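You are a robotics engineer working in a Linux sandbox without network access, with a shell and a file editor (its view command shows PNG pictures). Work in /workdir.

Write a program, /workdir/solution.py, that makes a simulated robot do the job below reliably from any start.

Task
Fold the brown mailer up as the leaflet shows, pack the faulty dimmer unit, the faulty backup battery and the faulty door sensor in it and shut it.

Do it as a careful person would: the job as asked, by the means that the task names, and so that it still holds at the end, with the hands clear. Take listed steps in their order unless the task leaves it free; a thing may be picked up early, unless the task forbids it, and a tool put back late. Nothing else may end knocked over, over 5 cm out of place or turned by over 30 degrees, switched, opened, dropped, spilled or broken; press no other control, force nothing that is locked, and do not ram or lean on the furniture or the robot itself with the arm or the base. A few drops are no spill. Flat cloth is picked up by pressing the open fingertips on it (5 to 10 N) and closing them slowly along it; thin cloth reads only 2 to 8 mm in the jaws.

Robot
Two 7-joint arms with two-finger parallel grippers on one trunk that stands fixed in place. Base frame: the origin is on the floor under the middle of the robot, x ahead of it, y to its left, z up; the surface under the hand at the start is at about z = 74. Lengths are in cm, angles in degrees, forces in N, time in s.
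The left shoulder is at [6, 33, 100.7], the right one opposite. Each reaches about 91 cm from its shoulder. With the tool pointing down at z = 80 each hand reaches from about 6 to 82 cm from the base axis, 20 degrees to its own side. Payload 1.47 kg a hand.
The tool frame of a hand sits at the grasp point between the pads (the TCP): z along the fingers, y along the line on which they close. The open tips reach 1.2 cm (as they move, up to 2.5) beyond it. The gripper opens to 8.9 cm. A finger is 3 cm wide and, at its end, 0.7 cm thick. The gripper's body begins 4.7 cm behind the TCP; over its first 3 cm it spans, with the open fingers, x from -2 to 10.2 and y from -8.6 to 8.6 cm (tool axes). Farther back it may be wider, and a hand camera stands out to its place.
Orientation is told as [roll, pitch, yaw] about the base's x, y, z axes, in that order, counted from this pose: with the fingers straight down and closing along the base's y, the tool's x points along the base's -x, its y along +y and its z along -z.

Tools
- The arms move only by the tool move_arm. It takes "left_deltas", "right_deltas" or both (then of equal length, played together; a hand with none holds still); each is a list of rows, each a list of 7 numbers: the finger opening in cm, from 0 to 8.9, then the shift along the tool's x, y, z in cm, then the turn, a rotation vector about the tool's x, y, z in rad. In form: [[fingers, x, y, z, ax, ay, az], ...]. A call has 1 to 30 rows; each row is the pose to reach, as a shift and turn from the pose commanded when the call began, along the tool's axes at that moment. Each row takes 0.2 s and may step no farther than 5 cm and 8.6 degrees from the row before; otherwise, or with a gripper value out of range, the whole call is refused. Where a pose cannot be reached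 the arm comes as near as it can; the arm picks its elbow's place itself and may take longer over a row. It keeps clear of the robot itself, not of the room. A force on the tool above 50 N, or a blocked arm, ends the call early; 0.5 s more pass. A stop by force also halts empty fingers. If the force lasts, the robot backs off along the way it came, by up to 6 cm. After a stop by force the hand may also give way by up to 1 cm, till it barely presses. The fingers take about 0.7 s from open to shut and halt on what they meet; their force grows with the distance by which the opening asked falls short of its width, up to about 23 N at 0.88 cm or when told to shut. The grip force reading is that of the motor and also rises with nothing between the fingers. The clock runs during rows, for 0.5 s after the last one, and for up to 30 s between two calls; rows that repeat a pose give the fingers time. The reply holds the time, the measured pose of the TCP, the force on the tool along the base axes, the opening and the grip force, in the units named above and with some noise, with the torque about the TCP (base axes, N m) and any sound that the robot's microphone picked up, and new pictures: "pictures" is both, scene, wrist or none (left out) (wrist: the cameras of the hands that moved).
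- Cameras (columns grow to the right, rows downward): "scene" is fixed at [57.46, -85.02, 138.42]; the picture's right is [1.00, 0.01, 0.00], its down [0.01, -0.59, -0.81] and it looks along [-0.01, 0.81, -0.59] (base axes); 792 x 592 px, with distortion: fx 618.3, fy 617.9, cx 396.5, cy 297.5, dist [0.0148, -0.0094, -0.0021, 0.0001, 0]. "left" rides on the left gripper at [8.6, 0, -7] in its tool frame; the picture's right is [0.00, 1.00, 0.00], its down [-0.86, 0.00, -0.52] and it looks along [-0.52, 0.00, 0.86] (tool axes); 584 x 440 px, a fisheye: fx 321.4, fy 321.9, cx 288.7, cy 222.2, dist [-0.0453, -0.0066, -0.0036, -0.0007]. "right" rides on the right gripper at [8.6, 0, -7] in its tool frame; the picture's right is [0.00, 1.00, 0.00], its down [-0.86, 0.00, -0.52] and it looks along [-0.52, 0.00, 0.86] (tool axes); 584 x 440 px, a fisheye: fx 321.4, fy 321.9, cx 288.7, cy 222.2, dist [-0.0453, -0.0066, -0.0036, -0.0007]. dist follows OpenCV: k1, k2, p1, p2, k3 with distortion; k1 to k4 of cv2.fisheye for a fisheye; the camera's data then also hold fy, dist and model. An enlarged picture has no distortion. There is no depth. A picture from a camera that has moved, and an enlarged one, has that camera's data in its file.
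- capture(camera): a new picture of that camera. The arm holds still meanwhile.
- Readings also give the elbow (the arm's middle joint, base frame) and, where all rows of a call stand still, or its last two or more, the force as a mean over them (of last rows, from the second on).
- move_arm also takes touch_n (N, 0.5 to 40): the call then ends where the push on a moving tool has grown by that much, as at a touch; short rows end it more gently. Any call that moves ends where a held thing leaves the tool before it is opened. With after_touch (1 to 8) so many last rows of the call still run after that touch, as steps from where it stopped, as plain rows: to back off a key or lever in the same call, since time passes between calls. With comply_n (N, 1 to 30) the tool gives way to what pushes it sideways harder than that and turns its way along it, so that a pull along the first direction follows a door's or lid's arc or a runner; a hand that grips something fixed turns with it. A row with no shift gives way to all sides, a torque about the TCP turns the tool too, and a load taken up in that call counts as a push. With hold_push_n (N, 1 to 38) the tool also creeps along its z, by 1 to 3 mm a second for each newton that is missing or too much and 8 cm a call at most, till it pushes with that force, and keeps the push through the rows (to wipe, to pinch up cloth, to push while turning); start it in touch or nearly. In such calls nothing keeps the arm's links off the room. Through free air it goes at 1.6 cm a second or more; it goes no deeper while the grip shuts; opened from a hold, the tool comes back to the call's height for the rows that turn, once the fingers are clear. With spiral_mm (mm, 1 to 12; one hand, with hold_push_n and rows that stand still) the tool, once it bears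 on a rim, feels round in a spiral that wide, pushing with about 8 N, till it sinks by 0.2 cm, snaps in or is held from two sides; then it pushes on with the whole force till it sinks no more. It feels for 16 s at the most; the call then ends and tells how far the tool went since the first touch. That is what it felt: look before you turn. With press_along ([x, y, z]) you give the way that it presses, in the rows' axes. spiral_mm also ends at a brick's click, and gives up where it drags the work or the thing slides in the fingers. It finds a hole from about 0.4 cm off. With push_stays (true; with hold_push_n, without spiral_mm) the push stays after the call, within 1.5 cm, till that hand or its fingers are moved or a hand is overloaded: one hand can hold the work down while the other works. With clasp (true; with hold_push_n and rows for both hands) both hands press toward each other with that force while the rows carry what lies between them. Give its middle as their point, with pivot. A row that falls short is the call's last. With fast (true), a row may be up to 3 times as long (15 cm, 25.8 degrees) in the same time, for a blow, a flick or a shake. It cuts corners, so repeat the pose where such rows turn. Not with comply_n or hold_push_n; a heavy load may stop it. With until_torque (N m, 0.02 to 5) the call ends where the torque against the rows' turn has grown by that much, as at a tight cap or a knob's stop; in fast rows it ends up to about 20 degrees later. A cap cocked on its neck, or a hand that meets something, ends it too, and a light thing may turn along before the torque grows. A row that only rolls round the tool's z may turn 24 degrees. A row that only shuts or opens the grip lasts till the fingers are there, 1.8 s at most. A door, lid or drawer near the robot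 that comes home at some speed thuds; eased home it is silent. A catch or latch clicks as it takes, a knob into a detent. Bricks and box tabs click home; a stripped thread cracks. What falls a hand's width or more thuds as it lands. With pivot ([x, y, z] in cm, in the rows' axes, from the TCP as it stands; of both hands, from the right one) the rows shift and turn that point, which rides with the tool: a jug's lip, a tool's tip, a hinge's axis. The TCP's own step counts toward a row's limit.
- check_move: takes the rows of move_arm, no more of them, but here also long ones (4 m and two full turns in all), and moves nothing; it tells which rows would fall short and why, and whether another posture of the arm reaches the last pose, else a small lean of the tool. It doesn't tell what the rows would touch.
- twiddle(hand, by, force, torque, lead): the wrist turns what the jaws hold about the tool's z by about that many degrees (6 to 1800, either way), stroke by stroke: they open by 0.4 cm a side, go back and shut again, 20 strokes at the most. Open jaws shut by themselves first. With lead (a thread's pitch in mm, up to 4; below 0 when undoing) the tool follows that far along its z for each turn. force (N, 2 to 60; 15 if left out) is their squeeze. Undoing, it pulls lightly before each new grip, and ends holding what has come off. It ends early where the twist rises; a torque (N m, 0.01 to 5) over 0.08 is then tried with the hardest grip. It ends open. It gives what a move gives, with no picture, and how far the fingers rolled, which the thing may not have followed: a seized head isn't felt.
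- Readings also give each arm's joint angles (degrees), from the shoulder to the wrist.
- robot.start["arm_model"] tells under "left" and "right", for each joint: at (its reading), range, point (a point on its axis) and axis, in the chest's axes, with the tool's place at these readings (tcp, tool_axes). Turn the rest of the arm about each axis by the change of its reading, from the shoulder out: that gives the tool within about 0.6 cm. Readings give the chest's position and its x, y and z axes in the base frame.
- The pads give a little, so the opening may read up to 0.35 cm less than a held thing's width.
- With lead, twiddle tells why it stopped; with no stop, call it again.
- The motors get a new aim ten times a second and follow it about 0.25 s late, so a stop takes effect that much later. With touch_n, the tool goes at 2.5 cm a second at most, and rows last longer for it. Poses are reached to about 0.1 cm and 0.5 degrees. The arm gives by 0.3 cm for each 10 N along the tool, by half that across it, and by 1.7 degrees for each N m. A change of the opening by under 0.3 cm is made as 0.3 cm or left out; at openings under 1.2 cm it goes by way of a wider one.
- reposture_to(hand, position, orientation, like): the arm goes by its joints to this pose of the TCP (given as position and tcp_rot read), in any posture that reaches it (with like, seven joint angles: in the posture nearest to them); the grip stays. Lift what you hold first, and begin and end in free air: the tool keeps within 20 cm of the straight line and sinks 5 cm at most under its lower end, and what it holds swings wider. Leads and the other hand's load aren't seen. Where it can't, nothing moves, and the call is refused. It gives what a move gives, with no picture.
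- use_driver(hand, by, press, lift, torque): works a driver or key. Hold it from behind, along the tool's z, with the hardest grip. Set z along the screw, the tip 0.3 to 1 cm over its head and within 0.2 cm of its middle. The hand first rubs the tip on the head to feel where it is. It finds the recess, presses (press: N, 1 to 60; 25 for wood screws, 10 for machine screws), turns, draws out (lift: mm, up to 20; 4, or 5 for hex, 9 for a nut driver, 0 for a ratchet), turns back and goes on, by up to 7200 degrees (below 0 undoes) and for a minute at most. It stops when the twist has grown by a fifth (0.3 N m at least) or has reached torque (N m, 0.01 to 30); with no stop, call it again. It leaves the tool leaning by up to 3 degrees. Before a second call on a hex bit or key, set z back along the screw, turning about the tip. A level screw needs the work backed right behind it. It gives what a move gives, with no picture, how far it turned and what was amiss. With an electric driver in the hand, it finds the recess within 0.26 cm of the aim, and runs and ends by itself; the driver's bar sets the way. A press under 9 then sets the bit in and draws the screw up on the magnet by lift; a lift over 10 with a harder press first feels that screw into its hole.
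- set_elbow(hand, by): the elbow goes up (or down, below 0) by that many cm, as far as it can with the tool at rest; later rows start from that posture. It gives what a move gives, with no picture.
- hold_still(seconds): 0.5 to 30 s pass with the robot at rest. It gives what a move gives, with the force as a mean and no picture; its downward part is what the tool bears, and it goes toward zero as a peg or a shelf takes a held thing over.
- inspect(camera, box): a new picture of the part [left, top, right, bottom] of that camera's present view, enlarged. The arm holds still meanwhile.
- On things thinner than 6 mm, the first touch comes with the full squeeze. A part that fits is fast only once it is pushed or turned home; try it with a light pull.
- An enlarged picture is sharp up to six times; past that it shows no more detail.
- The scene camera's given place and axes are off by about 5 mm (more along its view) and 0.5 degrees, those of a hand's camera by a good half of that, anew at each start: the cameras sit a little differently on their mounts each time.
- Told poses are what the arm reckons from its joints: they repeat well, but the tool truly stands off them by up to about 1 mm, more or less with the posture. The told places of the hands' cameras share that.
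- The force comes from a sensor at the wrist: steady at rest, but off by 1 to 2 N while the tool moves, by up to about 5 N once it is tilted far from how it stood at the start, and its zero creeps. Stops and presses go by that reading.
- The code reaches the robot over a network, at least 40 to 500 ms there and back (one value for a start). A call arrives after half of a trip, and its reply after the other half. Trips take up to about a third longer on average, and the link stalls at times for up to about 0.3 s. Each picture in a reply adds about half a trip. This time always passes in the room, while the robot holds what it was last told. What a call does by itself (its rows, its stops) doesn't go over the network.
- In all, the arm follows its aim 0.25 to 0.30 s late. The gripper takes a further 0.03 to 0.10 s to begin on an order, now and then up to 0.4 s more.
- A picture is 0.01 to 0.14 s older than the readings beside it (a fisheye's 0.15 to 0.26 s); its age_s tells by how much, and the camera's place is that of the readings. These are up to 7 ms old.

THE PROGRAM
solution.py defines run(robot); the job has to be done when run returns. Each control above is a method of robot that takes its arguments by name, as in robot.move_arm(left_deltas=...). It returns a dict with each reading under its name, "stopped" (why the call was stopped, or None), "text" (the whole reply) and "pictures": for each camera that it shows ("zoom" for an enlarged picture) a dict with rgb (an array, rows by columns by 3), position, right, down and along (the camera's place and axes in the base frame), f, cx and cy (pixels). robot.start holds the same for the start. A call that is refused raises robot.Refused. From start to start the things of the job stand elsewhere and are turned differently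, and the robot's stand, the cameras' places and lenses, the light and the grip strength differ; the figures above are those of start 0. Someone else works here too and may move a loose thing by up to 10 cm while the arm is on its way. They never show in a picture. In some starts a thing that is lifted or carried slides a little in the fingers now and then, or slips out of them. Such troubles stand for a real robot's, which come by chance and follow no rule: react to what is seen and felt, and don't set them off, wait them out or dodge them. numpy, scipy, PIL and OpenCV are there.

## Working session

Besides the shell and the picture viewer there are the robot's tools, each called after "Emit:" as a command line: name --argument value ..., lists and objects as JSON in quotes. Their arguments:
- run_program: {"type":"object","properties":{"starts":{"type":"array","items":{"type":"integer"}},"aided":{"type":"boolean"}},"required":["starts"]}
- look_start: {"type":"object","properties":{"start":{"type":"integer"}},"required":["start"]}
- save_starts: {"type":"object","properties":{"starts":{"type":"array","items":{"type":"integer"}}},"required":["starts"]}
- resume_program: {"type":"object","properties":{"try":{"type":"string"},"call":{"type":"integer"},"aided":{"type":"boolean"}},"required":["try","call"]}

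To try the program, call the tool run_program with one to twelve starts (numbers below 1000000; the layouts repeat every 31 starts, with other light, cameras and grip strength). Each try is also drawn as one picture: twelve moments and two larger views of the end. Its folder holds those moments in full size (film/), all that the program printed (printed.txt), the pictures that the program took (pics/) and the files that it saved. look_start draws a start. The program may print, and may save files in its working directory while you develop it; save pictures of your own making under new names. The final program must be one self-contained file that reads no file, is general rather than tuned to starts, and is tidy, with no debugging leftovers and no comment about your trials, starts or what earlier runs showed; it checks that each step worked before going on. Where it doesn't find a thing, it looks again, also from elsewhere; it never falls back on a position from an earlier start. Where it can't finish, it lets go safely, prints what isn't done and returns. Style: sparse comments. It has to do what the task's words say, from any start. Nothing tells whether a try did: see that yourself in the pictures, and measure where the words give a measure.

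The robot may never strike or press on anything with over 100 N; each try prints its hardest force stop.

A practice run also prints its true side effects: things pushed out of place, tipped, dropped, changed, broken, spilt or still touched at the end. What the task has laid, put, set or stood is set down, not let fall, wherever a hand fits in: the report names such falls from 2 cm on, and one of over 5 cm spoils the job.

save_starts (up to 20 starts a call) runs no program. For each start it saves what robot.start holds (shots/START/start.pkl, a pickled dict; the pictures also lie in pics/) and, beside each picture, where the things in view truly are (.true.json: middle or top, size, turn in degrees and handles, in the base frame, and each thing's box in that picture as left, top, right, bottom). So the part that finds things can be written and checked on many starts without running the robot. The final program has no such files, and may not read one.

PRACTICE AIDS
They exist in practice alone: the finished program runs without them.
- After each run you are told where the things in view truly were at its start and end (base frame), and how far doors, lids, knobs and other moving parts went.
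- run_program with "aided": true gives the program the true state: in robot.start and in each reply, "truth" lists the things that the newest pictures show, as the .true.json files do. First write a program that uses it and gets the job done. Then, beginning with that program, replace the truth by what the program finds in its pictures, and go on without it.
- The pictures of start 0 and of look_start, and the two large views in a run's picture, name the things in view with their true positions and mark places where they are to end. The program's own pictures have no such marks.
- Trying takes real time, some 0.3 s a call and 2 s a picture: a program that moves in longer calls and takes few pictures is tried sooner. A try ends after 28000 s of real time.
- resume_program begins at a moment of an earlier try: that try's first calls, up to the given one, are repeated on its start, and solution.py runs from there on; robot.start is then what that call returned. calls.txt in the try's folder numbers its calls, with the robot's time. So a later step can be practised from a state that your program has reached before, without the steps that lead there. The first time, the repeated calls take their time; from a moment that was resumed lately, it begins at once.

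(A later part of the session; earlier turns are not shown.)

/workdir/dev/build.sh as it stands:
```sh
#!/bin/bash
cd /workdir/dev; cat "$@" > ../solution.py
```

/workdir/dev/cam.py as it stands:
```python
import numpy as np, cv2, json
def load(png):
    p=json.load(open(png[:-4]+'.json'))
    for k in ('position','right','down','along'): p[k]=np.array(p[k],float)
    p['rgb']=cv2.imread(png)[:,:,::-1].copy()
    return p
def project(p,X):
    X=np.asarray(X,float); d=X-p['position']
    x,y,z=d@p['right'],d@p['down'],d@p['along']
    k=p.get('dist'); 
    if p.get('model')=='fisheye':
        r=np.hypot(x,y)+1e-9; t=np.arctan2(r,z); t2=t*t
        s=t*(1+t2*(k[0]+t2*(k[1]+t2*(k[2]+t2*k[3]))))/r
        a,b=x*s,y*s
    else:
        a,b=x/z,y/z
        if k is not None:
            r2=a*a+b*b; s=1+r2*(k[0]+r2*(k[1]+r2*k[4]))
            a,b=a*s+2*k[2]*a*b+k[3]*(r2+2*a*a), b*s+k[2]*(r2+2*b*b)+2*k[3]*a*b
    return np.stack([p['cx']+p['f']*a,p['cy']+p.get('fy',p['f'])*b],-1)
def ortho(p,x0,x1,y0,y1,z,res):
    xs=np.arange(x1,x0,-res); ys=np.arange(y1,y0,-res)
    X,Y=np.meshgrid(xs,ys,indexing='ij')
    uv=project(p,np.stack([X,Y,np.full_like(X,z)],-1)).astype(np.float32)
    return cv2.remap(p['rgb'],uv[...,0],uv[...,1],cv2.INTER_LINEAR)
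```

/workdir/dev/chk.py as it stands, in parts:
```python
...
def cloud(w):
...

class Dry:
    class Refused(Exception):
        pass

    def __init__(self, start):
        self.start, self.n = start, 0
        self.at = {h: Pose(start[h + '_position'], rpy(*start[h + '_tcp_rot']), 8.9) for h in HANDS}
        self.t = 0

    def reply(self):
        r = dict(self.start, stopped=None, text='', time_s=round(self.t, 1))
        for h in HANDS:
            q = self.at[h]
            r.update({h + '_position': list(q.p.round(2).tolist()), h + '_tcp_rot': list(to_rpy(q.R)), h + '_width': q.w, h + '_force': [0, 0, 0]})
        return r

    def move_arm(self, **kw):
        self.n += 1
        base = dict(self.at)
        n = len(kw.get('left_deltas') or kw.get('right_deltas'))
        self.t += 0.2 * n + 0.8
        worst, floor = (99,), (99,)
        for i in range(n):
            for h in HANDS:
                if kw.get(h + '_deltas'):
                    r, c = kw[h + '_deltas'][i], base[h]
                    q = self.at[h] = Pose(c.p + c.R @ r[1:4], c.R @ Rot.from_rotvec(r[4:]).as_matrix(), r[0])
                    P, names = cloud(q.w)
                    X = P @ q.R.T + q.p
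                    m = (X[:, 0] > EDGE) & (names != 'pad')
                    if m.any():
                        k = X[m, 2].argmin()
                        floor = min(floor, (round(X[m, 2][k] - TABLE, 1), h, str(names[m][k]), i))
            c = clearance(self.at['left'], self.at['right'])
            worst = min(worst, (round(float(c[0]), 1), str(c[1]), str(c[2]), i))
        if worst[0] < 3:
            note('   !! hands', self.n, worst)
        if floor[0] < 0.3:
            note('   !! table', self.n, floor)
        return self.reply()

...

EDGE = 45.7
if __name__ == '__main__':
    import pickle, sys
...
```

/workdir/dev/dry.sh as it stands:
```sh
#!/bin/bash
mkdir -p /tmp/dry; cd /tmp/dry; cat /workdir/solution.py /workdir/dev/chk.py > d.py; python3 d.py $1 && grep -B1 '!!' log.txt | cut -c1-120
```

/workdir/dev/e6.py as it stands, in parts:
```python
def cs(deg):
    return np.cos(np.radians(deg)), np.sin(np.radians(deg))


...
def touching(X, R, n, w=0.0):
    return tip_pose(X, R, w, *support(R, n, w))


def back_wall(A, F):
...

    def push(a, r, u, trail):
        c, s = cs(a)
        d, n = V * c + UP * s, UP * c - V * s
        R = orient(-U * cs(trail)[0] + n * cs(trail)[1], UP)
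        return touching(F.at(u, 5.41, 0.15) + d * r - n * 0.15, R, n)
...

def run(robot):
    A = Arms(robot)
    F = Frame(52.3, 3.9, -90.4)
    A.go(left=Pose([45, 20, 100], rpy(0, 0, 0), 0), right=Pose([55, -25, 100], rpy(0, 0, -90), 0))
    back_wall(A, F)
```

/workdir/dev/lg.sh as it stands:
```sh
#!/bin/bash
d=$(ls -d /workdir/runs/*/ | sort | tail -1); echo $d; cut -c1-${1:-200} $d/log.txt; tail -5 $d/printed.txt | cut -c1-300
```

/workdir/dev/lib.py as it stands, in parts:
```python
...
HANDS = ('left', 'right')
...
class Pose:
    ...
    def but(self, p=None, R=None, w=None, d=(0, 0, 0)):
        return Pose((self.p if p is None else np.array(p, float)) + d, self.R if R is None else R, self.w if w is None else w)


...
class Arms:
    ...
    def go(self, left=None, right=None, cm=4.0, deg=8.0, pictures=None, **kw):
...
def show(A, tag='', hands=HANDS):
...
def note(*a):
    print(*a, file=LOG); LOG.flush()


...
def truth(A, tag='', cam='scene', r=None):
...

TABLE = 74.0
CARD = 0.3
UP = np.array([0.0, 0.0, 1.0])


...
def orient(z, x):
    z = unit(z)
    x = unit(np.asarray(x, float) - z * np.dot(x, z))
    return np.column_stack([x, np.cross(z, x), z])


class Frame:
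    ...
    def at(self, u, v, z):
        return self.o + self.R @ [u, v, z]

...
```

```bash
cd /workdir && python3 - <<'EOF'
import re
s=open('dev/chk.py').read()
s=s.replace('''class Dry:
''','''class Kin:
    def __init__(self, m):
        self.at, self.lim = np.radians(m['at']), np.radians(m['range'])
        self.pt, self.ax = np.array(m['point']) + [0, 0, 100.7], np.array(m['axis'])
        self.tcp, self.axes = np.array(m['tcp']) + [0, 0, 100.7], np.array(m['tool_axes']).T
        self.q = self.at.copy()

    def fk(self, q):
        R, t, P, Ax = np.eye(3), np.zeros(3), [], []
        for p, a, d in zip(self.pt, self.ax, q - self.at):
            P.append(R @ p + t); Ax.append(R @ a)
            Q = Rot.from_rotvec(a * d).as_matrix()
            t = t + R @ (p - Q @ p); R = R @ Q
        return R @ self.tcp + t, R @ self.axes, np.array(P), np.array(Ax)

    def track(self, to):
        q = self.q
        mid, half = self.lim.mean(1), (self.lim[:, 1] - self.lim[:, 0]) / 2
        for it in range(40):
            p, R, P, Ax = self.fk(q)
            e = np.r_[to.p - p, 20 * Rot.from_matrix(to.R @ R.T).as_rotvec()]
            if np.linalg.norm(e) < 0.03 and it > 2:
                break
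            J = np.vstack([np.cross(Ax, p - P).T, 20 * Ax.T])
            x = (q - mid) / half
            W = np.diag(np.where(np.abs(x) > 0.985, 0.02, 1.0))
            Ji = W @ J.T @ np.linalg.inv(J @ W @ J.T + 1.0 * np.eye(6))
            g = -0.1 * x ** 7 * (it < 8)
            g[1] += 0.0
            dq = Ji @ e + (np.eye(7) - Ji @ J) @ g
            q = np.clip(q + dq * min(1, 0.2 / (np.abs(dq).max() + 1e-9)), *self.lim.T)
        self.q = q
        return np.linalg.norm(e), P


class Dry:
''')
s=s.replace("        self.t = 0\n","        self.t = 0\n        self.kin = {h: Kin(start['arm_model'][h]) for h in HANDS}\n")
s=s.replace("worst, floor = (99,), (99,)","worst, floor, miss = (99,), (99,), (0,)")
s=s.replace("                    P, names = cloud(q.w)\n","                    e, J = self.kin[h].track(q)\n                    miss = max(miss, (round(float(e), 1), h, i, np.degrees(self.kin[h].q).round().tolist()))\n                    floor = min(floor, (round(float(J[2:6, 2].min()) - TABLE - 5.5, 1), h, 'arm', i))\n                    P, names = cloud(q.w)\n")
s=s.replace("        if floor[0] < 0.3:","        if miss[0] > 0.3:\n            note('   !! reach', self.n, miss)\n        if floor[0] < 0.3:")
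s=s.replace("round(X[m, 2][k] - TABLE, 1)","round(float(X[m, 2][k]) - TABLE, 1)")
s=s.replace("EDGE = 45.7\n","EDGE = 45.7 + DX\n")
open('dev/chk.py','w').write(s)
s=open('dev/e6.py').read()
a=s.index("    def push(a, r, u, trail)"); b=s.index("def run(robot)")
s=s[:a]+'''    def push(a, r, u, yaw, pitch):
        c, s = cs(a)
        d, n = V * c + UP * s, UP * c - V * s
        R = orient((-U * cs(yaw)[0] - V * cs(yaw)[1]) * cs(pitch)[0] - UP * cs(pitch)[1], UP)
        return touching(F.at(u, 5.41, 0.15) + d * r - n * 0.15, R, n)
    A.go(right=[push(*k) for k in ((20, 13.5, 9, 0, 25), (30, 13.5, 7, 0, 15), (40, 13.5, 5, 0, 5), (50, 13.5, 5, 5, 0), (60, 13.5, 5, 10, 0), (75, 13.5, 5, 20, 0), (90, 13.5, 5, 25, 0), (105, 13.5, 5, 25, 5), (122, 13, 5, 25, 10))], cm=1.5)
    show(A, 'swept'); truth(A, 'swept')
    A.go(left=[grip.but(d=(0, 0, 0.5)), grip.but(d=-V * 6 + UP * 0.8), grip.but(d=-V * 12 - U * 20 + UP * 5)], cm=2); truth(A, 'holder off')
    for k in ((135, 10, 4, 20, 25), (150, 7.5, 4, 10, 45), (158, 6.7, 4, 5, 55), (164, 6.5, 4, 0, 60)):
        A.go(right=push(*k), cm=0.7); show(A, f'fold {k[0]}', ['right']); truth(A, k[0])
    A.go(right=[push(*k) for k in ((150, 7.5, 4, 10, 45), (135, 10, 5, 20, 25), (120, 12, 5, 25, 10), (100, 12, 5, 25, 0), (75, 12, 5, 20, 0))], cm=1.5)
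    A.go(right=[A.cmd['right'].but(d=U * 15)]); truth(A, 'rest')


'''+s[b:]
s=s.replace("Frame(52.3,","Frame(52.3 + DX,")
open('dev/e6.py','w').write(s)
s=open('dev/lib.py').read()
s=s.replace("TABLE = 74.0\n","TABLE = 74.0\nimport os\nDX = float(os.environ.get('DX', 0))\n")
open('dev/lib.py','w').write(s)
EOF
dev/build.sh lib.py e6.py && dev/dry.sh; echo; DX=4.5 dev/dry.sh; echo; DX=-6.5 dev/dry.sh
```

```text
/tmp/dry/d.py:362: UserWarning: Gimbal lock detected. Setting third angle to zero since it is not possible to uniquely determine all angles.
  return self.reply()
/tmp/dry/d.py:365: UserWarning: Gimbal lock detected. Setting third angle to zero since it is not possible to uniquely determine all angles.
  return lambda **kw: self.reply()
/tmp/dry/d.py:362: UserWarning: Gimbal lock detected. Setting third angle to zero since it is not possible to uniquely determine all angles.
  return self.reply()
/tmp/dry/d.py:365: UserWarning: Gimbal lock detected. Setting third angle to zero since it is not possible to uniquely determine all angles.
  return lambda **kw: self.reply()
/tmp/dry/d.py:362: UserWarning: Gimbal lock detected. Setting third angle to zero since it is not possible to uniquely determine all angles.
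  return self.reply()
/tmp/dry/d.py:365: UserWarning: Gimbal lock detected. Setting third angle to zero since it is not possible to uniquely determine all angles.
  return lambda **kw: self.reply()
```

Emit:
run_program --starts '[261]' --aided true

```text
start 261: the program ran to its end; ended at 36 s after 25 calls; force stops 0; side effects: returns box is still touched; picture: runs/011_start261/film.png
truly, at the start (base frame, cm): brown mailer middle [52.3, 3.9, 74.1], turned -90.0 degrees; faulty dimmer unit middle [59.7, 32.6, 74.9], turned -98.0 degrees; brown mailer inside top [52.7, 3.9, 74.3], turned -90.0 degrees; faulty backup battery middle [68.5, 33.3, 74.8], turned 136.0 degrees; faulty door sensor middle [63.1, -23.9, 74.8], turned -87.0 degrees; brown mailer left inner wall middle [52.4, 24.3, 74.1], turned to 0.0 degrees (shut 90.0, open 0.0); brown mailer left wall top middle [52.4, 20.4, 74.1], turned to 0.0 degrees (shut 90.0, open 0.0); brown mailer right front ear middle [43.3, -6.9, 74.1], turned to -0.0 degrees (shut 90.0, open 0.0); brown mailer right inner wall middle [52.2, -16.5, 74.1], turned to 0.0 degrees (shut 90.0, open 0.0); brown mailer right wall top middle [52.2, -12.6, 74.1], turned to 0.0 degrees (shut 90.0, open 0.0); brown mailer left outer wall middle [52.4, 16.4, 74.1], turned to -0.0 degrees (shut 90.0, open 0.0); brown mailer left back ear middle [61.3, 14.7, 74.1], turned to 0.0 degrees (shut 90.0, open 0.0); brown mailer right outer wall middle [52.2, -8.6, 74.1], turned to -0.0 degrees (shut 90.0, open 0.0); brown mailer left lid wing middle [70.3, 14.2, 74.1], turned to 0.0 degrees (shut 90.0, open 0.0); brown mailer left front ear middle [43.5, 14.8, 74.1], turned to -0.0 degrees (shut 90.0, open 0.0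); brown mailer front wall middle [43.3, 3.9, 74.1], turned to -0.0 degrees (shut 90.0, open 0.0)
truly, at the end (base frame, cm): brown mailer middle [46.1, 4.8, 74.1], turned -109.0 degrees; faulty dimmer unit middle [59.7, 32.6, 74.9], turned -98.0 degrees; brown mailer inside top [46.5, 4.7, 74.3], turned -109.0 degrees; faulty backup battery middle [68.5, 33.3, 74.8], turned 136.0 degrees; faulty door sensor middle [63.1, -23.9, 74.8], turned -87.0 degrees; brown mailer back wall middle [53.3, 2.4, 77.1], turned to 53.7 degrees (shut 90.0, open 0.0); brown mailer front wall middle [37.5, 7.7, 74.2], turned to 0.6 degrees (shut 90.0, open 0.0); brown mailer left back ear middle [56.6, 12.8, 77.0], turned to -0.0 degrees (shut 90.0, open 0.0); brown mailer left outer wall middle [50.1, 16.7, 74.2], turned to 0.0 degrees (shut 90.0, open 0.0); brown mailer right lid wing middle [54.5, -8.9, 84.5], turned to 10.4 degrees (shut 90.0, open 0.0); brown mailer lid middle [58.2, 0.8, 84.3], turned to 0.9 degrees (shut 90.0, open 0.0); brown mailer right back ear middle [49.7, -7.9, 77.0], turned to -0.0 degrees (shut 90.0, open 0.0); brown mailer left front ear middle [41.1, 18.0, 74.2], turned to 1.1 degrees (shut 90.0, open 0.0); brown mailer right outer wall middle [42.1, -7.0, 74.1], turned to -0.0 degrees (shut 90.0, open 0.0); brown mailer left wall top middle [51.3, 20.5, 74.2], turned to 0.0 degrees (shut 90.0, open 0.0); brown mailer left lid wing middle [61.5, 10.7, 84.3], turned to -0.0 degrees (shut 90.0, open 0.0)
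truly, parts that move: brown mailer left inner wall turns from 90 (shut) to 0 (open) degrees: 0 at the start, 0 to 0 on the way, -0 at the end; brown mailer left wall top turns from 90 (shut) to 0 (open) degrees: 0 at the start, 0 to 0 on the way, 0 at the end; brown mailer right front ear turns from 90 (shut) to 0 (open) degrees: -0 at the start, -0 to -0 on the way, 0 at the end; brown mailer right inner wall turns from 90 (shut) to 0 (open) degrees: 0 at the start, 0 to 0 on the way, 0 at the end; brown mailer right wall top turns from 90 (shut) to 0 (open) degrees: 0 at the start, 0 to 0 on the way, 0 at the end; brown mailer left outer wall turns from 90 (shut) to 0 (open) degrees: -0 at the start, -0.1 to 0.2 on the way, 0 at the end; brown mailer left back ear turns from 90 (shut) to 0 (open) degrees: 0 at the start, 0 to 0 on the way, -0 at the end; brown mailer right outer wall turns from 90 (shut) to 0 (open) degrees: -0 at the start, -0.4 to -0 on the way, -0 at the end
```

```bash
cd /workdir && dev/lg.sh 190
```

```text
/workdir/runs/011_start261/
seesaw t=8.5 | L [42.09, 6.94, 75.54] e0.08 0.3d F[-1.9, 0.5, 4.1] w0.0 | R [71.14, -14.66, 76.83] e0.08 0.2d F[0.3, 0.9, 0.3] w0.0 
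   T seesaw box [50.4, 3.9, 78.7] -90.0 tilt 39 Bw=-1 Fw=-4 LBe=-0 LFe=0 Liw=-0 Low=-0 Lwt=-0 RBe=-0 RFe=0 RlidW=-0 Row=-0
under t=10.7 | R [71.17, -7.63, 76.88] e0.12 0.2d F[0.5, 0.8, 0.6] w0.0 
   T under box [52.0, 4.0, 75.8] -90.0 tilt 11 Bw=-1 Fw=-1 LFe=2 Low=0 Lwt=0 RBe=-0 RFe=0 RlidW=3 Row=-0 lid=0 tuck=-0
hold t=17.7 | L [50.26, 5.85, 76.72] e0.00 0.8d F[-2.2, 3.1, 19.2] w6.32 
   T held box [52.1, 4.1, 74.1] -89.0 tilt 0 Bw=10 Fw=1 LBe=-0 LFe=1 Low=0 RBe=-0 RFe=0 RlidW=24 Row=0 lid=3 tuck=-0
swept t=22.8 | L [50.41, 5.9, 76.71] e0.16 0.9d F[-0.5, 3.2, 18.4] w6.32 | R [52.4, -2.71, 87.16] e0.06 0.3d F[0.8, 1.2, 0.7] w0.0 
   T swept box [52.3, 4.2, 74.1] -87.0 tilt 0 Bw=120 Fw=1 LBe=-0 LFe=1 LlidW=-0 Low=0 RBe=-0 RlidW=10 Row=0 lid=6 tuck=-0
   T holder off box [49.3, 4.0, 74.2] -92.0 tilt 0 Bw=107 Fw=1 LBe=-0 LFe=1 LlidW=-0 Low=0 RBe=-0 RlidW=10 Row=0 lid=4 tuck=-0
fold 135 t=26.3 | R [51.98, -1.33, 83.76] e0.10 0.2d F[1.0, 0.8, 1.2] w0.0 
   T 135 box [47.0, 4.2, 74.2] -101.0 tilt 1 Bw=99 Fw=1 LBe=-0 LFe=1 LlidW=-0 Low=0 RBe=-0 RlidW=10 Row=0 lid=2 tuck=-0
fold 150 t=28.2 | R [52.13, -0.59, 80.85] e0.10 0.4d F[0.8, 0.2, 1.2] w0.0 
   T 150 box [46.1, 4.8, 74.2] -106.0 tilt 1 Bw=99 Fw=1 LBe=-0 LFe=1 LlidW=-0 Low=0 Lwt=0 RBe=-0 RlidW=10 Row=0 lid=2
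fold 158 t=29.3 | R [52.35, -0.21, 79.68] e0.13 0.3d F[1.4, -1.0, 0.9] w0.0 
   T 158 box [46.1, 4.9, 74.2] -106.0 tilt 1 Bw=103 Fw=1 LBe=-0 LFe=1 LlidW=-0 Low=0 Lwt=0 RBe=-0 RlidW=10 Row=0 lid=2
fold 164 t=30.6 | R [52.25, 0.01, 79.07] e0.15 0.5d F[1.6, -0.6, 2.9] w0.0 
   T 164 box [46.2, 4.9, 74.2] -106.0 tilt 1 Bw=107 Fw=1 LBe=-0 LFe=1 LlidW=-0 Low=0 Lwt=0 RBe=-0 RlidW=10 Row=0 lid=3
   T rest box [46.1, 4.8, 74.1] -109.0 tilt 0 Bw=54 Fw=1 LBe=-0 LFe=1 LlidW=-0 Low=0 Lwt=0 RBe=-0 RlidW=10 Row=-0 lid=1
```

```bash
cd /workdir && cp dev/lib.py dev/lib0.py && cat > dev/lib.py <<'EOF'
import numpy as np
import cv2
from scipy.spatial.transform import Rotation as Rot

TABLE = 74.0
CARD = 0.3
UP = np.array([0.0, 0.0, 1.0])
DOWN = np.diag([-1.0, 1.0, -1.0])
HANDS = ('left', 'right')
SIDE = {'left': -1, 'right': 1}
OTHER = {'left': 'right', 'right': 'left'}


class Failed(Exception):
    pass


def unit(v):
    v = np.asarray(v, float)
    return v / np.linalg.norm(v)


def cs(deg):
    return np.cos(np.radians(deg)), np.sin(np.radians(deg))


def rot(axis, deg):
    return Rot.from_rotvec(unit(axis) * np.radians(deg)).as_matrix()


def rpy(r, p, y):
    return Rot.from_euler('xyz', [r, p, y], degrees=True).as_matrix() @ DOWN


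def orient(z, x):
    z = unit(z)
    x = unit(np.asarray(x, float) - z * np.dot(x, z))
    return np.column_stack([x, np.cross(z, x), z])


class Pose:
    def __init__(self, p, R, w):
        self.p, self.R, self.w = np.array(p, float), np.array(R, float), float(w)

    def moved(self, d):
        return Pose(self.p + d, self.R, self.w)

    def up(self, d):
        return self.moved(UP * d)

    def back(self, d):
        return self.moved(-self.R[:, 2] * d)

    def width(self, w):
        return Pose(self.p, self.R, w)


def tip_length(w):
    return np.sqrt(5.5 ** 2 - (w / 2 - 0.9) ** 2) - 2.98


def tip_pose(X, R, w=0.0, x=0.0, y=0.0):
    """The pose that puts the point (x, y) of the fingertips' plane at X."""
    return Pose(np.asarray(X, float) - R @ [x, y, tip_length(w)], R, w)


def touching(X, R, n, w=0.0):
    """The pose that puts the fingertips' foremost point along n at X."""
    t = np.clip(8 * R.T @ n, -1, 1)
    return tip_pose(X, R, w, 1.5 * t[0], (w / 2 + 0.68) * t[1])


def blend(a, b, t):
    v = Rot.from_matrix(b.R @ a.R.T).as_rotvec()
    return Pose(a.p + (b.p - a.p) * t, Rot.from_rotvec(v * t).as_matrix() @ a.R, b.w)


def swing_spin(R, hand):
    """Lean from straight down, and turn about the tool within the wrist's range."""
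    axis = np.cross(-UP, R[:, 2])
    swing = axis / max(np.linalg.norm(axis), 1e-9) * np.arccos(np.clip(-R[2, 2], -1, 1))
    x = Rot.from_rotvec(-swing).apply(R[:, 0])
    spin = np.degrees(np.arctan2(-x[1], -x[0]))
    return swing, -SIDE[hand] * ((-SIDE[hand] * spin + 30) % 360 - 30)


class Arms:
    def __init__(self, robot):
        self.robot, self.last = robot, robot.start
        self.cmd = {h: self.measured(h) for h in HANDS}

    def measured(self, h):
        return Pose(self.last[h + '_position'], rpy(*self.last[h + '_tcp_rot']), min(8.9, self.last[h + '_width']))

    def force(self, h):
        return np.array(self.last[h + '_force'])

    def go(self, paths, cm=4.0, deg=8.0, **options):
        """Move through absolute waypoints, given for one hand or for both."""
        paths = {h: [p] if isinstance(p, Pose) else list(p) for h, p in paths.items()}
        rows, at = {h: [] for h in paths}, dict(self.cmd)
        for i in range(max(map(len, paths.values()))):
            to = {h: p[min(i, len(p) - 1)] for h, p in paths.items()}
            need = max(max(np.linalg.norm(to[h].p - at[h].p) / cm,
                           np.degrees(Rot.from_matrix(to[h].R @ at[h].R.T).magnitude()) / deg) for h in paths)
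            k = max(1, int(np.ceil(need - 0.02)))
            for h in paths:
                rows[h] += [blend(at[h], to[h], (j + 1) / k) for j in range(k)]
            at = to
        for i in range(0, max(map(len, rows.values())), 30):
            deltas = {}
            for h in paths:
                c = self.cmd[h]
                deltas[h + '_deltas'] = [[float(np.clip(q.w, 0, 8.9)), *(c.R.T @ (q.p - c.p)).tolist(),
                                          *Rot.from_matrix(c.R.T @ q.R).as_rotvec().tolist()] for q in rows[h][i:i + 30]]
            self.last = self.robot.move_arm(**deltas, **options)
            for h in paths:
                self.cmd[h] = rows[h][i:i + 30][-1]
                if self.last['stopped'] or 'hold_push_n' in options:
                    self.cmd[h] = self.measured(h).width(self.cmd[h].w)
            if self.last['stopped']:
                break
        return self.last

    def settle(self, *hands):
        for h in hands:
            self.cmd[h] = self.measured(h).width(self.cmd[h].w)

    def travel(self, goals):
        """Free-air move that turns each wrist the way its joint allows."""
        self.settle(*goals)
        ends = {h: (swing_spin(self.cmd[h].R, h), swing_spin(q.R, h)) for h, q in goals.items()}
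        n = max(max(np.linalg.norm(goals[h].p - self.cmd[h].p) / 4.5,
                    np.hypot(np.degrees(np.linalg.norm(b[0] - a[0])), b[1] - a[1]) / 7.5) for h, (a, b) in ends.items())
        paths = {}
        for h, (a, b) in ends.items():
            paths[h] = [Pose(self.cmd[h].p + (goals[h].p - self.cmd[h].p) * t,
                             Rot.from_rotvec(a[0] + (b[0] - a[0]) * t).as_matrix() @ rpy(0, 0, a[1] + (b[1] - a[1]) * t), goals[h].w)
                        for t in np.linspace(0, 1, int(n) + 2)[1:]]
        self.go(paths, cm=4.8, deg=8.3)
        self.settle(*goals)

    def press(self, h, pose, newtons):
        """Bear down on the card with about that force; pose is the touching pose."""
        self.go({h: [pose.up(1.0), pose.up(0.3), pose, pose.up(-0.15), pose.up(-0.15)]}, cm=2.5)
        for _ in range(4):
            missing = newtons - self.force(h)[2]
            if missing < 2.5:
                return
            self.go({h: [self.cmd[h].up(-missing / 55)] * 2})


class Frame:
    def __init__(self, x, y, yaw):
        self.o, self.R, self.yaw = np.array([x, y, TABLE]), rot(UP, yaw), yaw
        self.U, self.V = self.R[:, 0], self.R[:, 1]

    def at(self, u, v, z):
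        return self.o + self.R @ [u, v, z]

    def hand(self, lean_u, lean_v, camera):
        """Orientation whose wrist leans toward +u and +v by these angles, with the camera toward that side."""
        return self.R @ orient(-unit([np.tan(np.radians(lean_u)), np.tan(np.radians(lean_v)), 1]), camera)
EOF
cat > dev/dbg.py <<'EOF'

import os
DX = float(os.environ.get('DX', 0))
LOG = open('log.txt', 'w')


def to_rpy(R):
    import warnings
    with warnings.catch_warnings():
        warnings.simplefilter('ignore')
        return Rot.from_matrix(R @ DOWN).as_euler('xyz', degrees=True)


def note(*a):
    print(*a, file=LOG); LOG.flush()


def show(A, tag='', hands=HANDS):
    r = A.last
    s = f"{tag} t={r['time_s']}"
    for h in ([hands] if isinstance(hands, str) else hands):
        m = A.measured(h)
        e = m.p - A.cmd[h].p
        ea = np.degrees(Rot.from_matrix(m.R @ A.cmd[h].R.T).magnitude())
        s += f" | {h[0].upper()} e{np.linalg.norm(e):.2f} {ea:.1f}d F{r[h+'_force']} w{r[h+'_width']}"
    if r['stopped']:
        s += ' STOP ' + (str(r['stopped'])[10:20] if 'as much as was asked' in r['stopped'] else str(r['stopped'])[:150])
    extra = [l[:150] for l in r['text'].split('\n') if l and not l.startswith(('left_', 'right_', 'time_s', 'chest', 'stopped', 'left joints', 'right joints', 'picture'))]
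    note(s, extra or '')


SHORT = {'left': 'L', 'right': 'R', 'front': 'F', 'back': 'B', 'wall': 'w', 'ear': 'e', 'outer': 'o', 'inner': 'i', 'top': 't', 'lid': 'lid', 'wing': 'W', 'tuck': 'tuck', 'flap': ''}
SEEN = {}


def truth(A, tag='', cam='scene', r=None, full=False):
    r = r or A.robot.capture(camera=cam)
    out, s = {}, ''
    for t in r.get('truth') or []:
        n = t['name']
        if n == 'brown mailer':
            s = f"box {t['centre']} {t['yaw']:.0f}" + (f" tilt {t['tilt']}" if t['tilt'] else '')
            out['box'] = t
        elif 'now' in t:
            out[''.join(SHORT[w] for w in n.split()[2:])] = t['now']
        elif 'centre' in t:
            out[n] = t
    ch = {k: v for k, v in out.items() if isinstance(v, float) and (abs(v) > 1.4 if full else abs(v - SEEN.get(k, 0)) > 0.9)}
    SEEN.update(ch)
    note('   T', tag, s, ' '.join(f'{k}={v:.0f}' for k, v in sorted(ch.items())))
    return out


def true_frame(A, F=None, tag='', cam='scene'):
    t = truth(A, tag, cam).get('box')
    if t is None:
        return F or Frame(52.3 + DX, 3.9, -90.4)
    return Frame(t['centre'][0], t['centre'][1], t['yaw'])


def zoom_at(A, X, r=12):
    p = A.robot.capture(camera='scene')['pictures'].get('scene')
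    d = np.array(X) - p['position']
    z = d @ p['along']
    u, v = p['cx'] + p['f'] * (d @ p['right']) / z, p['cy'] + p['f'] * (d @ p['down']) / z
    k = p['f'] * r / z
    return A.robot.inspect(camera='scene', box=[int(max(0, u - k * 1.33)), int(max(0, v - k)), int(min(792, u + k * 1.33)), int(min(592, v + k))])
EOF
cat > dev/f1.py <<'EOF'


def hold_flap(A, F, h, newtons=18):
    s = SIDE[h]
    R = F.hand(25 * s, 0, [s, 0, 0])
    pose = tip_pose(F.at(18.5 * s, 0, CARD), R, 7.0, 1.5, 0)
    A.travel({h: pose.up(8)})
    A.press(h, pose, newtons)
    show(A, 'flap held', h)


def back_wall(A, F):
    U, V = F.U, F.V

    def push(angle, r, u, yaw, pitch):
        c, s = cs(angle)
        n = UP * c - V * s
        R = orient((-U * cs(yaw)[0] - V * cs(yaw)[1]) * cs(pitch)[0] - UP * cs(pitch)[1], UP)
        return touching(F.at(u, 5.41, 0.15) + (V * c + UP * s) * r - n * 0.15, R, n)
    R = F.hand(0, -30, [0, -1, 0])
    lever = tip_pose(F.at(0, -11.5, CARD), R, 8.0, 1.5, 0)
    under = lambda u: push(29, 14.5, u, 0, 5)
    A.travel({'left': lever.up(10), 'right': under(17).up(6)})
    A.go({'left': lever.up(0.5), 'right': under(17)})
    A.go({'left': lever.up(-2.6)}, cm=0.4); show(A, 'seesaw', 'left'); truth(A, 'seesaw')
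    A.go({'right': under(6.5)}, cm=2); show(A, 'under', 'right')
    A.go({'left': [lever.up(-2), lever.up(-1.5), lever.up(-1), lever.up(-0.5), lever, lever.up(5)]}, cm=2); truth(A, 'under')
    base = tip_pose(F.at(0, -1.5, CARD), R, 8.0, 1.5, 0)
    A.go({'left': base.up(4)})
    A.go({'left': base.up(1)}, cm=0.5)
    A.press('left', base, 16); show(A, 'held', 'left'); truth(A, 'held')
    way = [(40, 14, 6.5, 0, 0), (50, 13.5, 6.5, 5, 0), (60, 13.5, 6.5, 10, 0), (75, 13.5, 6.5, 20, 0), (90, 13.5, 6.5, 25, 0), (105, 13.5, 6.5, 25, 5),
           (120, 12, 6, 25, 10), (135, 10, 5, 20, 25), (150, 7.5, 4, 10, 45), (158, 6.7, 4, 5, 55), (164, 6.5, 4, 0, 60)]
    A.go({'right': [push(*k) for k in way[:6]]}, cm=1.8); show(A, 'swept'); truth(A, 'swept')
    A.go({'right': [push(*k) for k in way[4:0:-1]]}, cm=1.8)
    A.go({'left': [base.up(2), base.moved(-V * 6 + UP * 8), base.moved(-U * 22 - V * 6 + UP * 10)]})
    F = true_frame(A, F, 'holder off')
    hold_flap(A, F, 'left')
    F = true_frame(A, F, 'flap held'); U, V = F.U, F.V
    A.go({'right': [push(*k) for k in way[2:7]]}, cm=1.8); truth(A, 120)
    for k in way[7:]:
        A.go({'right': push(*k)}, cm=1); show(A, f'fold {k[0]}', 'right'); truth(A, k[0])
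    A.go({'right': [push(*k) for k in way[-2:2:-1]]}, cm=1.8)
    A.go({'right': A.cmd['right'].moved(U * 15)})
    return true_frame(A, F, 'rest')


def front_wall(A, F):
    U, V = F.U, F.V

    def push(angle, r, lean):
        c, s = cs(angle)
        n = UP * c + V * s
        return touching(F.at(4, -5.41, 0.15) + (-V * c + UP * s) * r - n * 0.15, F.hand(0, -lean, [0, 0, 1]), n)
    R = F.hand(-35, 0, [-1, 0, 0])
    base = tip_pose(F.at(-5, -0.8, CARD), R, 0.0, 1.5, 0)
    A.go({'left': A.cmd['left'].up(8), 'right': A.cmd['right'].moved(U * 4 - V * 12)})
    A.travel({'left': base.back(8), 'right': push(0, 12, 65).moved(U * 18 + UP * 10)})
    A.press('left', base, 16); show(A, 'base held', 'left')
    F = true_frame(A, F, 'held'); U, V = F.U, F.V
    A.go({'right': [push(0, 12, 65).up(4), push(0, 12, 65).up(-1), push(0, 5.8, 65).up(-1)]}, cm=3)
    A.go({'right': [push(a, 5.8, 65) for a in range(0, 96, 10)]}); show(A, 'swept'); truth(A, 'swept')
    A.go({'right': [push(a, 5.8, 65) for a in range(80, 39, -10)]})
    A.go({'left': [base.up(1), base.back(12)]})
    F = true_frame(A, F, 'holder off')
    hold_flap(A, F, 'left')
    F = true_frame(A, F, 'flap held'); U, V = F.U, F.V
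    way = [(a, 5.8, 65) for a in range(50, 101, 10)] + [(110, 5.8, 60), (120, 5.8, 55), (130, 5.8, 50), (140, 5.8, 45), (150, 5.8, 40), (158, 5.8, 40), (164, 5.8, 40)]
    A.go({'right': [push(*k) for k in way[:-3]]}); truth(A, 140)
    for k in way[-3:]:
        A.go({'right': push(*k)}, cm=0.5); show(A, f'fold {k[0]}', 'right'); truth(A, k[0])
    A.go({'right': [push(*k) for k in way[-2:1:-1]]})
    A.go({'right': A.cmd['right'].back(6)})
    return true_frame(A, F, 'rest')
EOF
cat > dev/r1.py <<'EOF'


def run(robot):
    A = Arms(robot)
    F = true_frame(A)
    F = back_wall(A, F)
    F = front_wall(A, F)
    truth(A, 'end', full=True)
EOF
dev/build.sh lib.py dbg.py f1.py r1.py && dev/dry.sh; echo; DX=4.5 dev/dry.sh; echo; DX=-6.5 dev/dry.sh
```

```text
   T under  
   !! table 12 (0.1, 'left', 'rib', 0)
--
   T holder off  
   !! table 22 (-0.0, 'left', 'rib', 0)
--
   T rest  
   !! reach 31 (12.3, 'right', 22, [175.0, -52.0, -125.0, 174.0, 62.0, -95.0, 5.0])
   !! table 36 (0.1, 'left', 'rib', 0)
--
   T held  
   !! reach 37 (22.8, 'right', 6, [175.0, -79.0, -123.0, 139.0, 53.0, -95.0, -8.0])
   !! reach 38 (13.4, 'right', 3, [175.0, -116.0, -99.0, 125.0, -7.0, -95.0, -85.0])
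--
   T swept  
   !! reach 39 (13.3, 'right', 4, [175.0, -116.0, -98.0, 125.0, -7.0, -95.0, -87.0])
   T holder off  
   !! table 46 (-0.1, 'left', 'rib', 0)
--
   T flap held  
   !! reach 47 (13.1, 'right', 0, [175.0, -116.0, -96.0, 125.0, -6.0, -95.0, -87.0])
   T 140  
   !! reach 48 (4.8, 'right', 0, [175.0, -86.0, -98.0, 109.0, 50.0, -95.0, -70.0])
--
   T 150  
   !! reach 49 (4.6, 'right', 1, [175.0, -90.0, -95.0, 105.0, 50.0, -95.0, -76.0])
--
   T 158  
   !! reach 50 (4.6, 'right', 1, [175.0, -92.0, -95.0, 104.0, 48.0, -95.0, -76.0])
--
   T 164  
   !! reach 51 (13.7, 'right', 9, [175.0, -78.0, -120.0, 129.0, 40.0, -95.0, -35.0])
   !! reach 52 (18.6, 'right', 1, [175.0, -70.0, -120.0, 139.0, 54.0, -95.0, -19.0])

   T under  
   !! table 12 (0.1, 'left', 'rib', 0)
--
   T holder off  
   !! table 22 (-0.0, 'left', 'rib', 0)
--
   T rest  
   !! reach 31 (7.6, 'right', 22, [175.0, -50.0, -130.0, 168.0, 50.0, -95.0, -6.0])
   !! table 36 (0.1, 'left', 'rib', 0)
--
   T held  
   !! reach 37 (18.0, 'right', 6, [175.0, -80.0, -123.0, 134.0, 45.0, -95.0, -22.0])
   !! reach 38 (10.2, 'right', 4, [175.0, -116.0, -96.0, 119.0, -4.0, -95.0, -86.0])
--
   T swept  
   !! reach 39 (10.2, 'right', 4, [175.0, -116.0, -96.0, 119.0, -4.0, -95.0, -86.0])
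   T holder off  
   !! table 46 (-0.1, 'left', 'rib', 0)
--
   T flap held  
   !! reach 47 (10.0, 'right', 0, [175.0, -116.0, -95.0, 119.0, -4.0, -95.0, -87.0])
   T 140  
   !! reach 48 (5.4, 'right', 2, [175.0, -92.0, -92.0, 97.0, 48.0, -93.0, -84.0])
--
   T 150  
   !! reach 49 (5.6, 'right', 1, [175.0, -93.0, -92.0, 96.0, 47.0, -92.0, -84.0])
--
   T 158  
   !! reach 50 (5.7, 'right', 1, [175.0, -94.0, -92.0, 95.0, 46.0, -92.0, -85.0])
--
   T 164  
   !! reach 51 (10.4, 'right', 9, [175.0, -82.0, -117.0, 121.0, 34.0, -95.0, -46.0])
   !! reach 52 (14.7, 'right', 1, [175.0, -72.0, -119.0, 132.0, 47.0, -95.0, -31.0])

   T under  
   !! table 12 (0.1, 'left', 'rib', 0)
--
   T holder off  
   !! table 22 (-0.0, 'left', 'rib', 0)
--
   T rest  
   !! reach 31 (22.7, 'right', 22, [175.0, -62.0, -112.0, 176.0, 93.0, -95.0, 32.0])
   !! table 36 (0.1, 'left', 'rib', 0)
--
   T held  
   !! reach 37 (30.8, 'right', 6, [175.0, -80.0, -121.0, 143.0, 70.0, -95.0, 17.0])
   !! reach 38 (21.8, 'right', 3, [175.0, -81.0, -124.0, 138.0, 49.0, -95.0, -11.0])
--
   T swept  
   !! reach 39 (21.6, 'right', 4, [175.0, -79.0, -123.0, 138.0, 51.0, -95.0, -11.0])
   T holder off  
   !! table 46 (-0.1, 'left', 'rib', 0)
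--
   T flap held  
   !! reach 47 (21.1, 'right', 0, [175.0, -78.0, -123.0, 138.0, 51.0, -95.0, -13.0])
   T 140  
   !! reach 48 (6.6, 'right', 0, [175.0, -79.0, -103.0, 121.0, 57.0, -95.0, -54.0])
--
   T 150  
   !! reach 49 (5.6, 'right', 1, [175.0, -83.0, -101.0, 117.0, 56.0, -95.0, -60.0])
--
   T 158  
   !! reach 50 (5.5, 'right', 1, [175.0, -84.0, -101.0, 117.0, 55.0, -95.0, -60.0])
--
   T 164  
   !! reach 51 (19.5, 'right', 9, [175.0, -75.0, -122.0, 138.0, 51.0, -95.0, -17.0])
   !! reach 52 (25.5, 'right', 1, [175.0, -69.0, -119.0, 146.0, 68.0, -95.0, 1.0])
```

```bash
cd /workdir && python3 - <<'EOF'
import sys; sys.path.insert(0,'dev')
from cam import *
p=load('start0/pics/000_scene.png')
def back(u,v,z):
    d=p['along']+p['right']*(u-p['cx'])/p['f']+p['down']*(v-p['cy'])/p['f']
    return (p['position']+d*(z-p['position'][2])/d[2]).round(1)
for uv in [(226,179),(205,272),(133,548),(165,212),(25,455),(20,470)]:
    print(uv,back(*uv,74),back(*uv,72))
EOF
cat > /tmp/reach.py <<'EOF'
import pickle,sys
exec(open('/workdir/dev/lib.py').read()); DX=0
src=open('/workdir/dev/chk.py').read().split("if __name__")[0]; exec(src)
st=pickle.load(open('/workdir/shots/261/start.pkl','rb'))
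def reach(h,pose):
    k=Kin(st['arm_model'][h]); a=Pose(st[h+'_position'],rpy(*st[h+'_tcp_rot']),0)
    (s0,p0),(s1,p1)=swing_spin(a.R,h),swing_spin(pose.R,h)
    for t in np.linspace(0,1,15):
        e,_=k.track(Pose(a.p+(pose.p-a.p)*t,Rot.from_rotvec(s0+(s1-s0)*t).as_matrix()@rpy(0,0,p0+(p1-p0)*t),0))
    for _ in range(3): e,_=k.track(pose)
    return round(float(e),1),np.degrees(k.q).round().astype(int).tolist()
if __name__=='__main__':
  for x0 in (46,52):
    F=Frame(x0,0,-90)
    for lean in (20,30,40):
        for u in (4,-2):
            print(x0,lean,u,reach('right',tip_pose(F.at(u,-12.5,-2.5),F.hand(0,-lean,[0,-1,0]))))
EOF
python3 /tmp/reach.py
```

```text
(226, 179) [15.4 49.6 74. ] [14.1 53.8 72. ]
(205, 272) [20.7 10.1 74. ] [19.6 13.1 72. ]
(133, 548) [ 27.1 -45.7  74. ] [ 26.2 -44.5  72. ]
(165, 212) [ 6.  33.2 74. ] [ 4.4 36.8 72. ]
(25, 455) [  8.3 -32.7  74. ] [  6.8 -31.1  72. ]
(20, 470) [  8.9 -35.1  74. ] [  7.4 -33.6  72. ]
46 20 4 (0.0, [94, 18, -45, 151, -43, 4, -85])
46 20 -2 (0.0, [96, 24, -39, 143, -20, 8, -99])
46 30 4 (0.0, [85, 17, -34, 147, -88, 15, -40])
46 30 -2 (0.0, [96, 24, -39, 140, -65, 12, -55])
46 40 4 (0.0, [81, 17, -22, 148, -99, 28, -24])
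46 40 -2 (0.0, [90, 24, -26, 139, -85, 26, -32])
52 20 4 (0.0, [87, 24, -40, 147, -10, 2, -119])
52 20 -2 (0.0, [89, 29, -36, 137, -2, 8, -120])
52 30 4 (0.0, [100, 33, -57, 142, -73, -4, -54])
52 30 -2 (0.0, [99, 34, -48, 138, -39, 2, -81])
52 40 4 (0.0, [83, 23, -33, 141, -105, 20, -23])
52 40 -2 (0.0, [95, 32, -41, 133, -86, 15, -35])
```

```bash
cd /workdir && python3 - <<'EOF'
import sys; sys.path.insert(0,'dev')
from cam import *
ims=[]
for s in (0,5,13,106,199,21):
    p=load(f'shots/{s}/pics/000_scene.png')
    im=ortho(p,-10,60,-60,60,74,0.3).astype(float)
    im=np.clip(255*(im/255)**0.55,0,255).astype(np.uint8).copy()
    for x in (10,20,30,40,50): 
        r=int((60-x)/0.3); im[r,::4]=(255,0,0); cv2.putText(im,str(x),(2,r),0,0.35,(255,255,0))
    cv2.putText(im,f's{s}',(180,12),0,0.45,(0,255,0))
    ims.append(im)
W=np.vstack([np.hstack(ims[:3]),np.hstack(ims[3:])])
cv2.imwrite('v/m.png',W[:,:,::-1])
EOF
```

```text
(no output)
```

View /workdir/v/m.png

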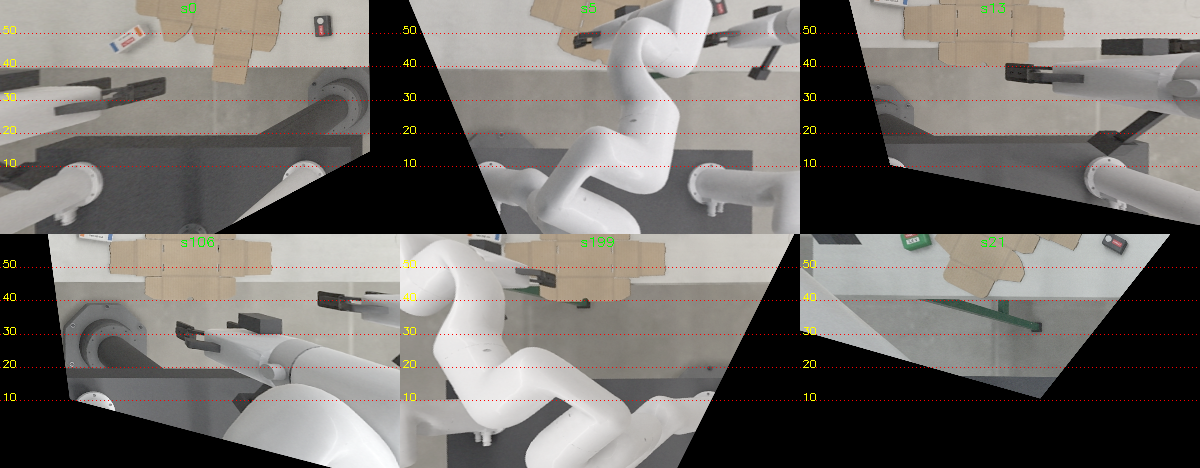

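```bash
cd /workdir && python3 - <<'EOF'
s=open('dev/chk.py').read()
s=s.replace("h + '_force': [0, 0, 0]})","h + '_force': [0, 0, 20.0 * float((cloud(q.w)[0] @ q.R.T + q.p)[:, 2].min() < TABLE + 0.25)]})")
s=s.replace("m = (X[:, 0] > EDGE) & (names != 'pad')","m = ((X[:, 0] > EDGE) | (X[:, 0] < 17)) & (names != 'pad') & (names != 'rib')")
open('dev/chk.py','w').write(s)
s=open('dev/f1.py').read()
a=s.index("def front_wall")
s=s[:a]+'''def front_wall(A, F):
    U, V = F.U, F.V

    def push(angle, gap=0.0):
        c, s = cs(angle)
        d, n = -V * c + UP * s, UP * c + V * s
        R, hinge = F.hand(0, -30, [0, -1, 0]), F.at(4, -5.41, 0.15) - n * 0.15 - V * gap
        if angle >= 60:
            return touching(hinge + d * 5.6, R, n)
        return tip_pose(hinge + d * 7.2, R, 0, -1.6).back(-1.6 - 0.7 * (60 - angle) / 60)
    R = F.hand(-35, 0, [-1, 0, 0])
    base = tip_pose(F.at(-5, -0.8, CARD), R, 0.0, 1.5, 0)
    A.go({'left': A.cmd['left'].up(8), 'right': A.cmd['right'].moved(U * 4 - V * 12)})
    A.travel({'left': base.back(8), 'right': push(0, 1.5).moved(U * 18 + UP * 10)})
    A.press('left', base, 16); show(A, 'base held', 'left')
    F = true_frame(A, F, 'held'); U, V = F.U, F.V
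    A.go({'right': [push(0, 1.5).up(4), push(0, 1.5).up(-1)]}, cm=3)
    A.go({'right': [push(0).up(-1)] + [push(a) for a in range(0, 31, 5)]}); show(A, 'swept'); truth(A, 30)
    A.go({'right': [push(a) for a in range(40, 96, 10)]}); show(A, 'swept'); truth(A, 'swept')
    A.go({'right': [push(a) for a in range(80, 39, -10)]})
    A.go({'left': [base.up(1), base.back(12)]})
    F = true_frame(A, F, 'holder off')
    hold_flap(A, F, 'left')
    F = true_frame(A, F, 'flap held'); U, V = F.U, F.V
    way = list(range(50, 151, 10)) + [158, 164]
    A.go({'right': [push(k) for k in way[:-3]]}); truth(A, 140)
    for k in way[-3:]:
        A.go({'right': push(k)}, cm=0.5); show(A, f'fold {k}', 'right'); truth(A, k)
    A.go({'right': [push(k) for k in way[-2:1:-1]]})
    A.go({'right': A.cmd['right'].back(6)})
    return true_frame(A, F, 'rest')
'''
open('dev/f1.py','w').write(s)
EOF
dev/build.sh lib.py dbg.py f1.py r1.py && dev/dry.sh; echo; DX=4.5 dev/dry.sh; echo; DX=-6.5 dev/dry.sh
```

```text
   T held  
   !! table 25 (-0.3, 'right', 'cam', 8)
```

Emit:
run_program --starts '[261]' --aided true

```text
start 261: the program ran to its end; ended at 99 s after 77 calls; force stops 0; side effects: returns box left inner is still touched; picture: runs/012_start261/film.png
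truly, at the start (base frame, cm): brown mailer middle [52.3, 3.9, 74.1], turned -90.0 degrees; faulty dimmer unit middle [59.7, 32.6, 74.9], turned -98.0 degrees; brown mailer inside top [52.7, 3.9, 74.3], turned -90.0 degrees; faulty backup battery middle [68.5, 33.3, 74.8], turned 136.0 degrees; faulty door sensor middle [63.1, -23.9, 74.8], turned -87.0 degrees; brown mailer left inner wall middle [52.4, 24.3, 74.1], turned to 0.0 degrees (shut 90.0, open 0.0); brown mailer left wall top middle [52.4, 20.4, 74.1], turned to 0.0 degrees (shut 90.0, open 0.0); brown mailer right front ear middle [43.3, -6.9, 74.1], turned to -0.0 degrees (shut 90.0, open 0.0); brown mailer right inner wall middle [52.2, -16.5, 74.1], turned to 0.0 degrees (shut 90.0, open 0.0); brown mailer right wall top middle [52.2, -12.6, 74.1], turned to 0.0 degrees (shut 90.0, open 0.0); brown mailer left outer wall middle [52.4, 16.4, 74.1], turned to -0.0 degrees (shut 90.0, open 0.0); brown mailer left back ear middle [61.3, 14.7, 74.1], turned to 0.0 degrees (shut 90.0, open 0.0); brown mailer right outer wall middle [52.2, -8.6, 74.1], turned to -0.0 degrees (shut 90.0, open 0.0); brown mailer left lid wing middle [70.3, 14.2, 74.1], turned to 0.0 degrees (shut 90.0, open 0.0); brown mailer left front ear middle [43.5, 14.8, 74.1], turned to -0.0 degrees (shut 90.0, open 0.0); brown mailer front wall middle [43.3, 3.9, 74.1], turned to -0.0 degrees (shut 90.0, open 0.0)
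truly, at the end (base frame, cm): brown mailer middle [59.7, 5.2, 74.2], turned -67.0 degrees; faulty dimmer unit middle [59.7, 32.6, 74.9], turned -98.0 degrees; brown mailer inside top [60.1, 5.3, 74.3], turned -67.0 degrees; faulty backup battery middle [68.5, 33.3, 74.8], turned 136.0 degrees; faulty door sensor middle [63.1, -23.9, 74.8], turned -87.0 degrees; brown mailer left wall top middle [53.3, 20.4, 74.1], turned to -0.4 degrees (shut 90.0, open 0.0); brown mailer left inner wall middle [51.7, 24.0, 74.1], turned to 0.4 degrees (shut 90.0, open 0.0); brown mailer left outer wall middle [54.8, 16.7, 74.2], turned to -0.0 degrees (shut 90.0, open 0.0); brown mailer left back ear middle [61.6, 17.8, 77.4], turned to -7.7 degrees (shut 90.0, open 0.0); brown mailer left front ear middle [48.0, 12.0, 76.4], turned to 1.2 degrees (shut 90.0, open 0.0); brown mailer left lid wing middle [63.6, 18.2, 86.2], turned to -0.0 degrees (shut 90.0, open 0.0); brown mailer front wall middle [52.1, 2.0, 76.4], turned to 38.0 degrees (shut 90.0, open 0.0); brown mailer back wall middle [65.6, 7.7, 77.7], turned to 74.6 degrees (shut 90.0, open 0.0); brown mailer right front ear middle [56.5, -8.0, 76.3], turned to 0.0 degrees (shut 90.0, open 0.0); brown mailer lid middle [67.7, 8.6, 86.3], turned to 0.7 degrees (shut 90.0, open 0.0); brown mailer tuck flap middle [69.7, 9.4, 94.5], turned to -0.0 degrees (shut 90.0, open 0.0)
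truly, parts that move: brown mailer left inner wall turns from 90 (shut) to 0 (open) degrees: 0 at the start, 0 to 0.7 on the way, 0.4 at the end; brown mailer left wall top turns from 90 (shut) to 0 (open) degrees: 0 at the start, -0.7 to 0 on the way, -0.4 at the end; brown mailer right front ear turns from 90 (shut) to 0 (open) degrees: -0 at the start, -0 to 0.1 on the way, 0 at the end; brown mailer right inner wall turns from 90 (shut) to 0 (open) degrees: 0 at the start, 0 to 0 on the way, -0 at the end; brown mailer right wall top turns from 90 (shut) to 0 (open) degrees: 0 at the start, -0.1 to 0 on the way, 0 at the end; brown mailer left outer wall turns from 90 (shut) to 0 (open) degrees: -0 at the start, -0.2 to 1.2 on the way, -0 at the end; brown mailer left back ear turns from 90 (shut) to 0 (open) degrees: 0 at the start, -20.6 to 0 on the way, -7.7 at the end; brown mailer right outer wall turns from 90 (shut) to 0 (open) degrees: -0 at the start, -0.3 to 0.1 on the way, 0.1 at the end
```

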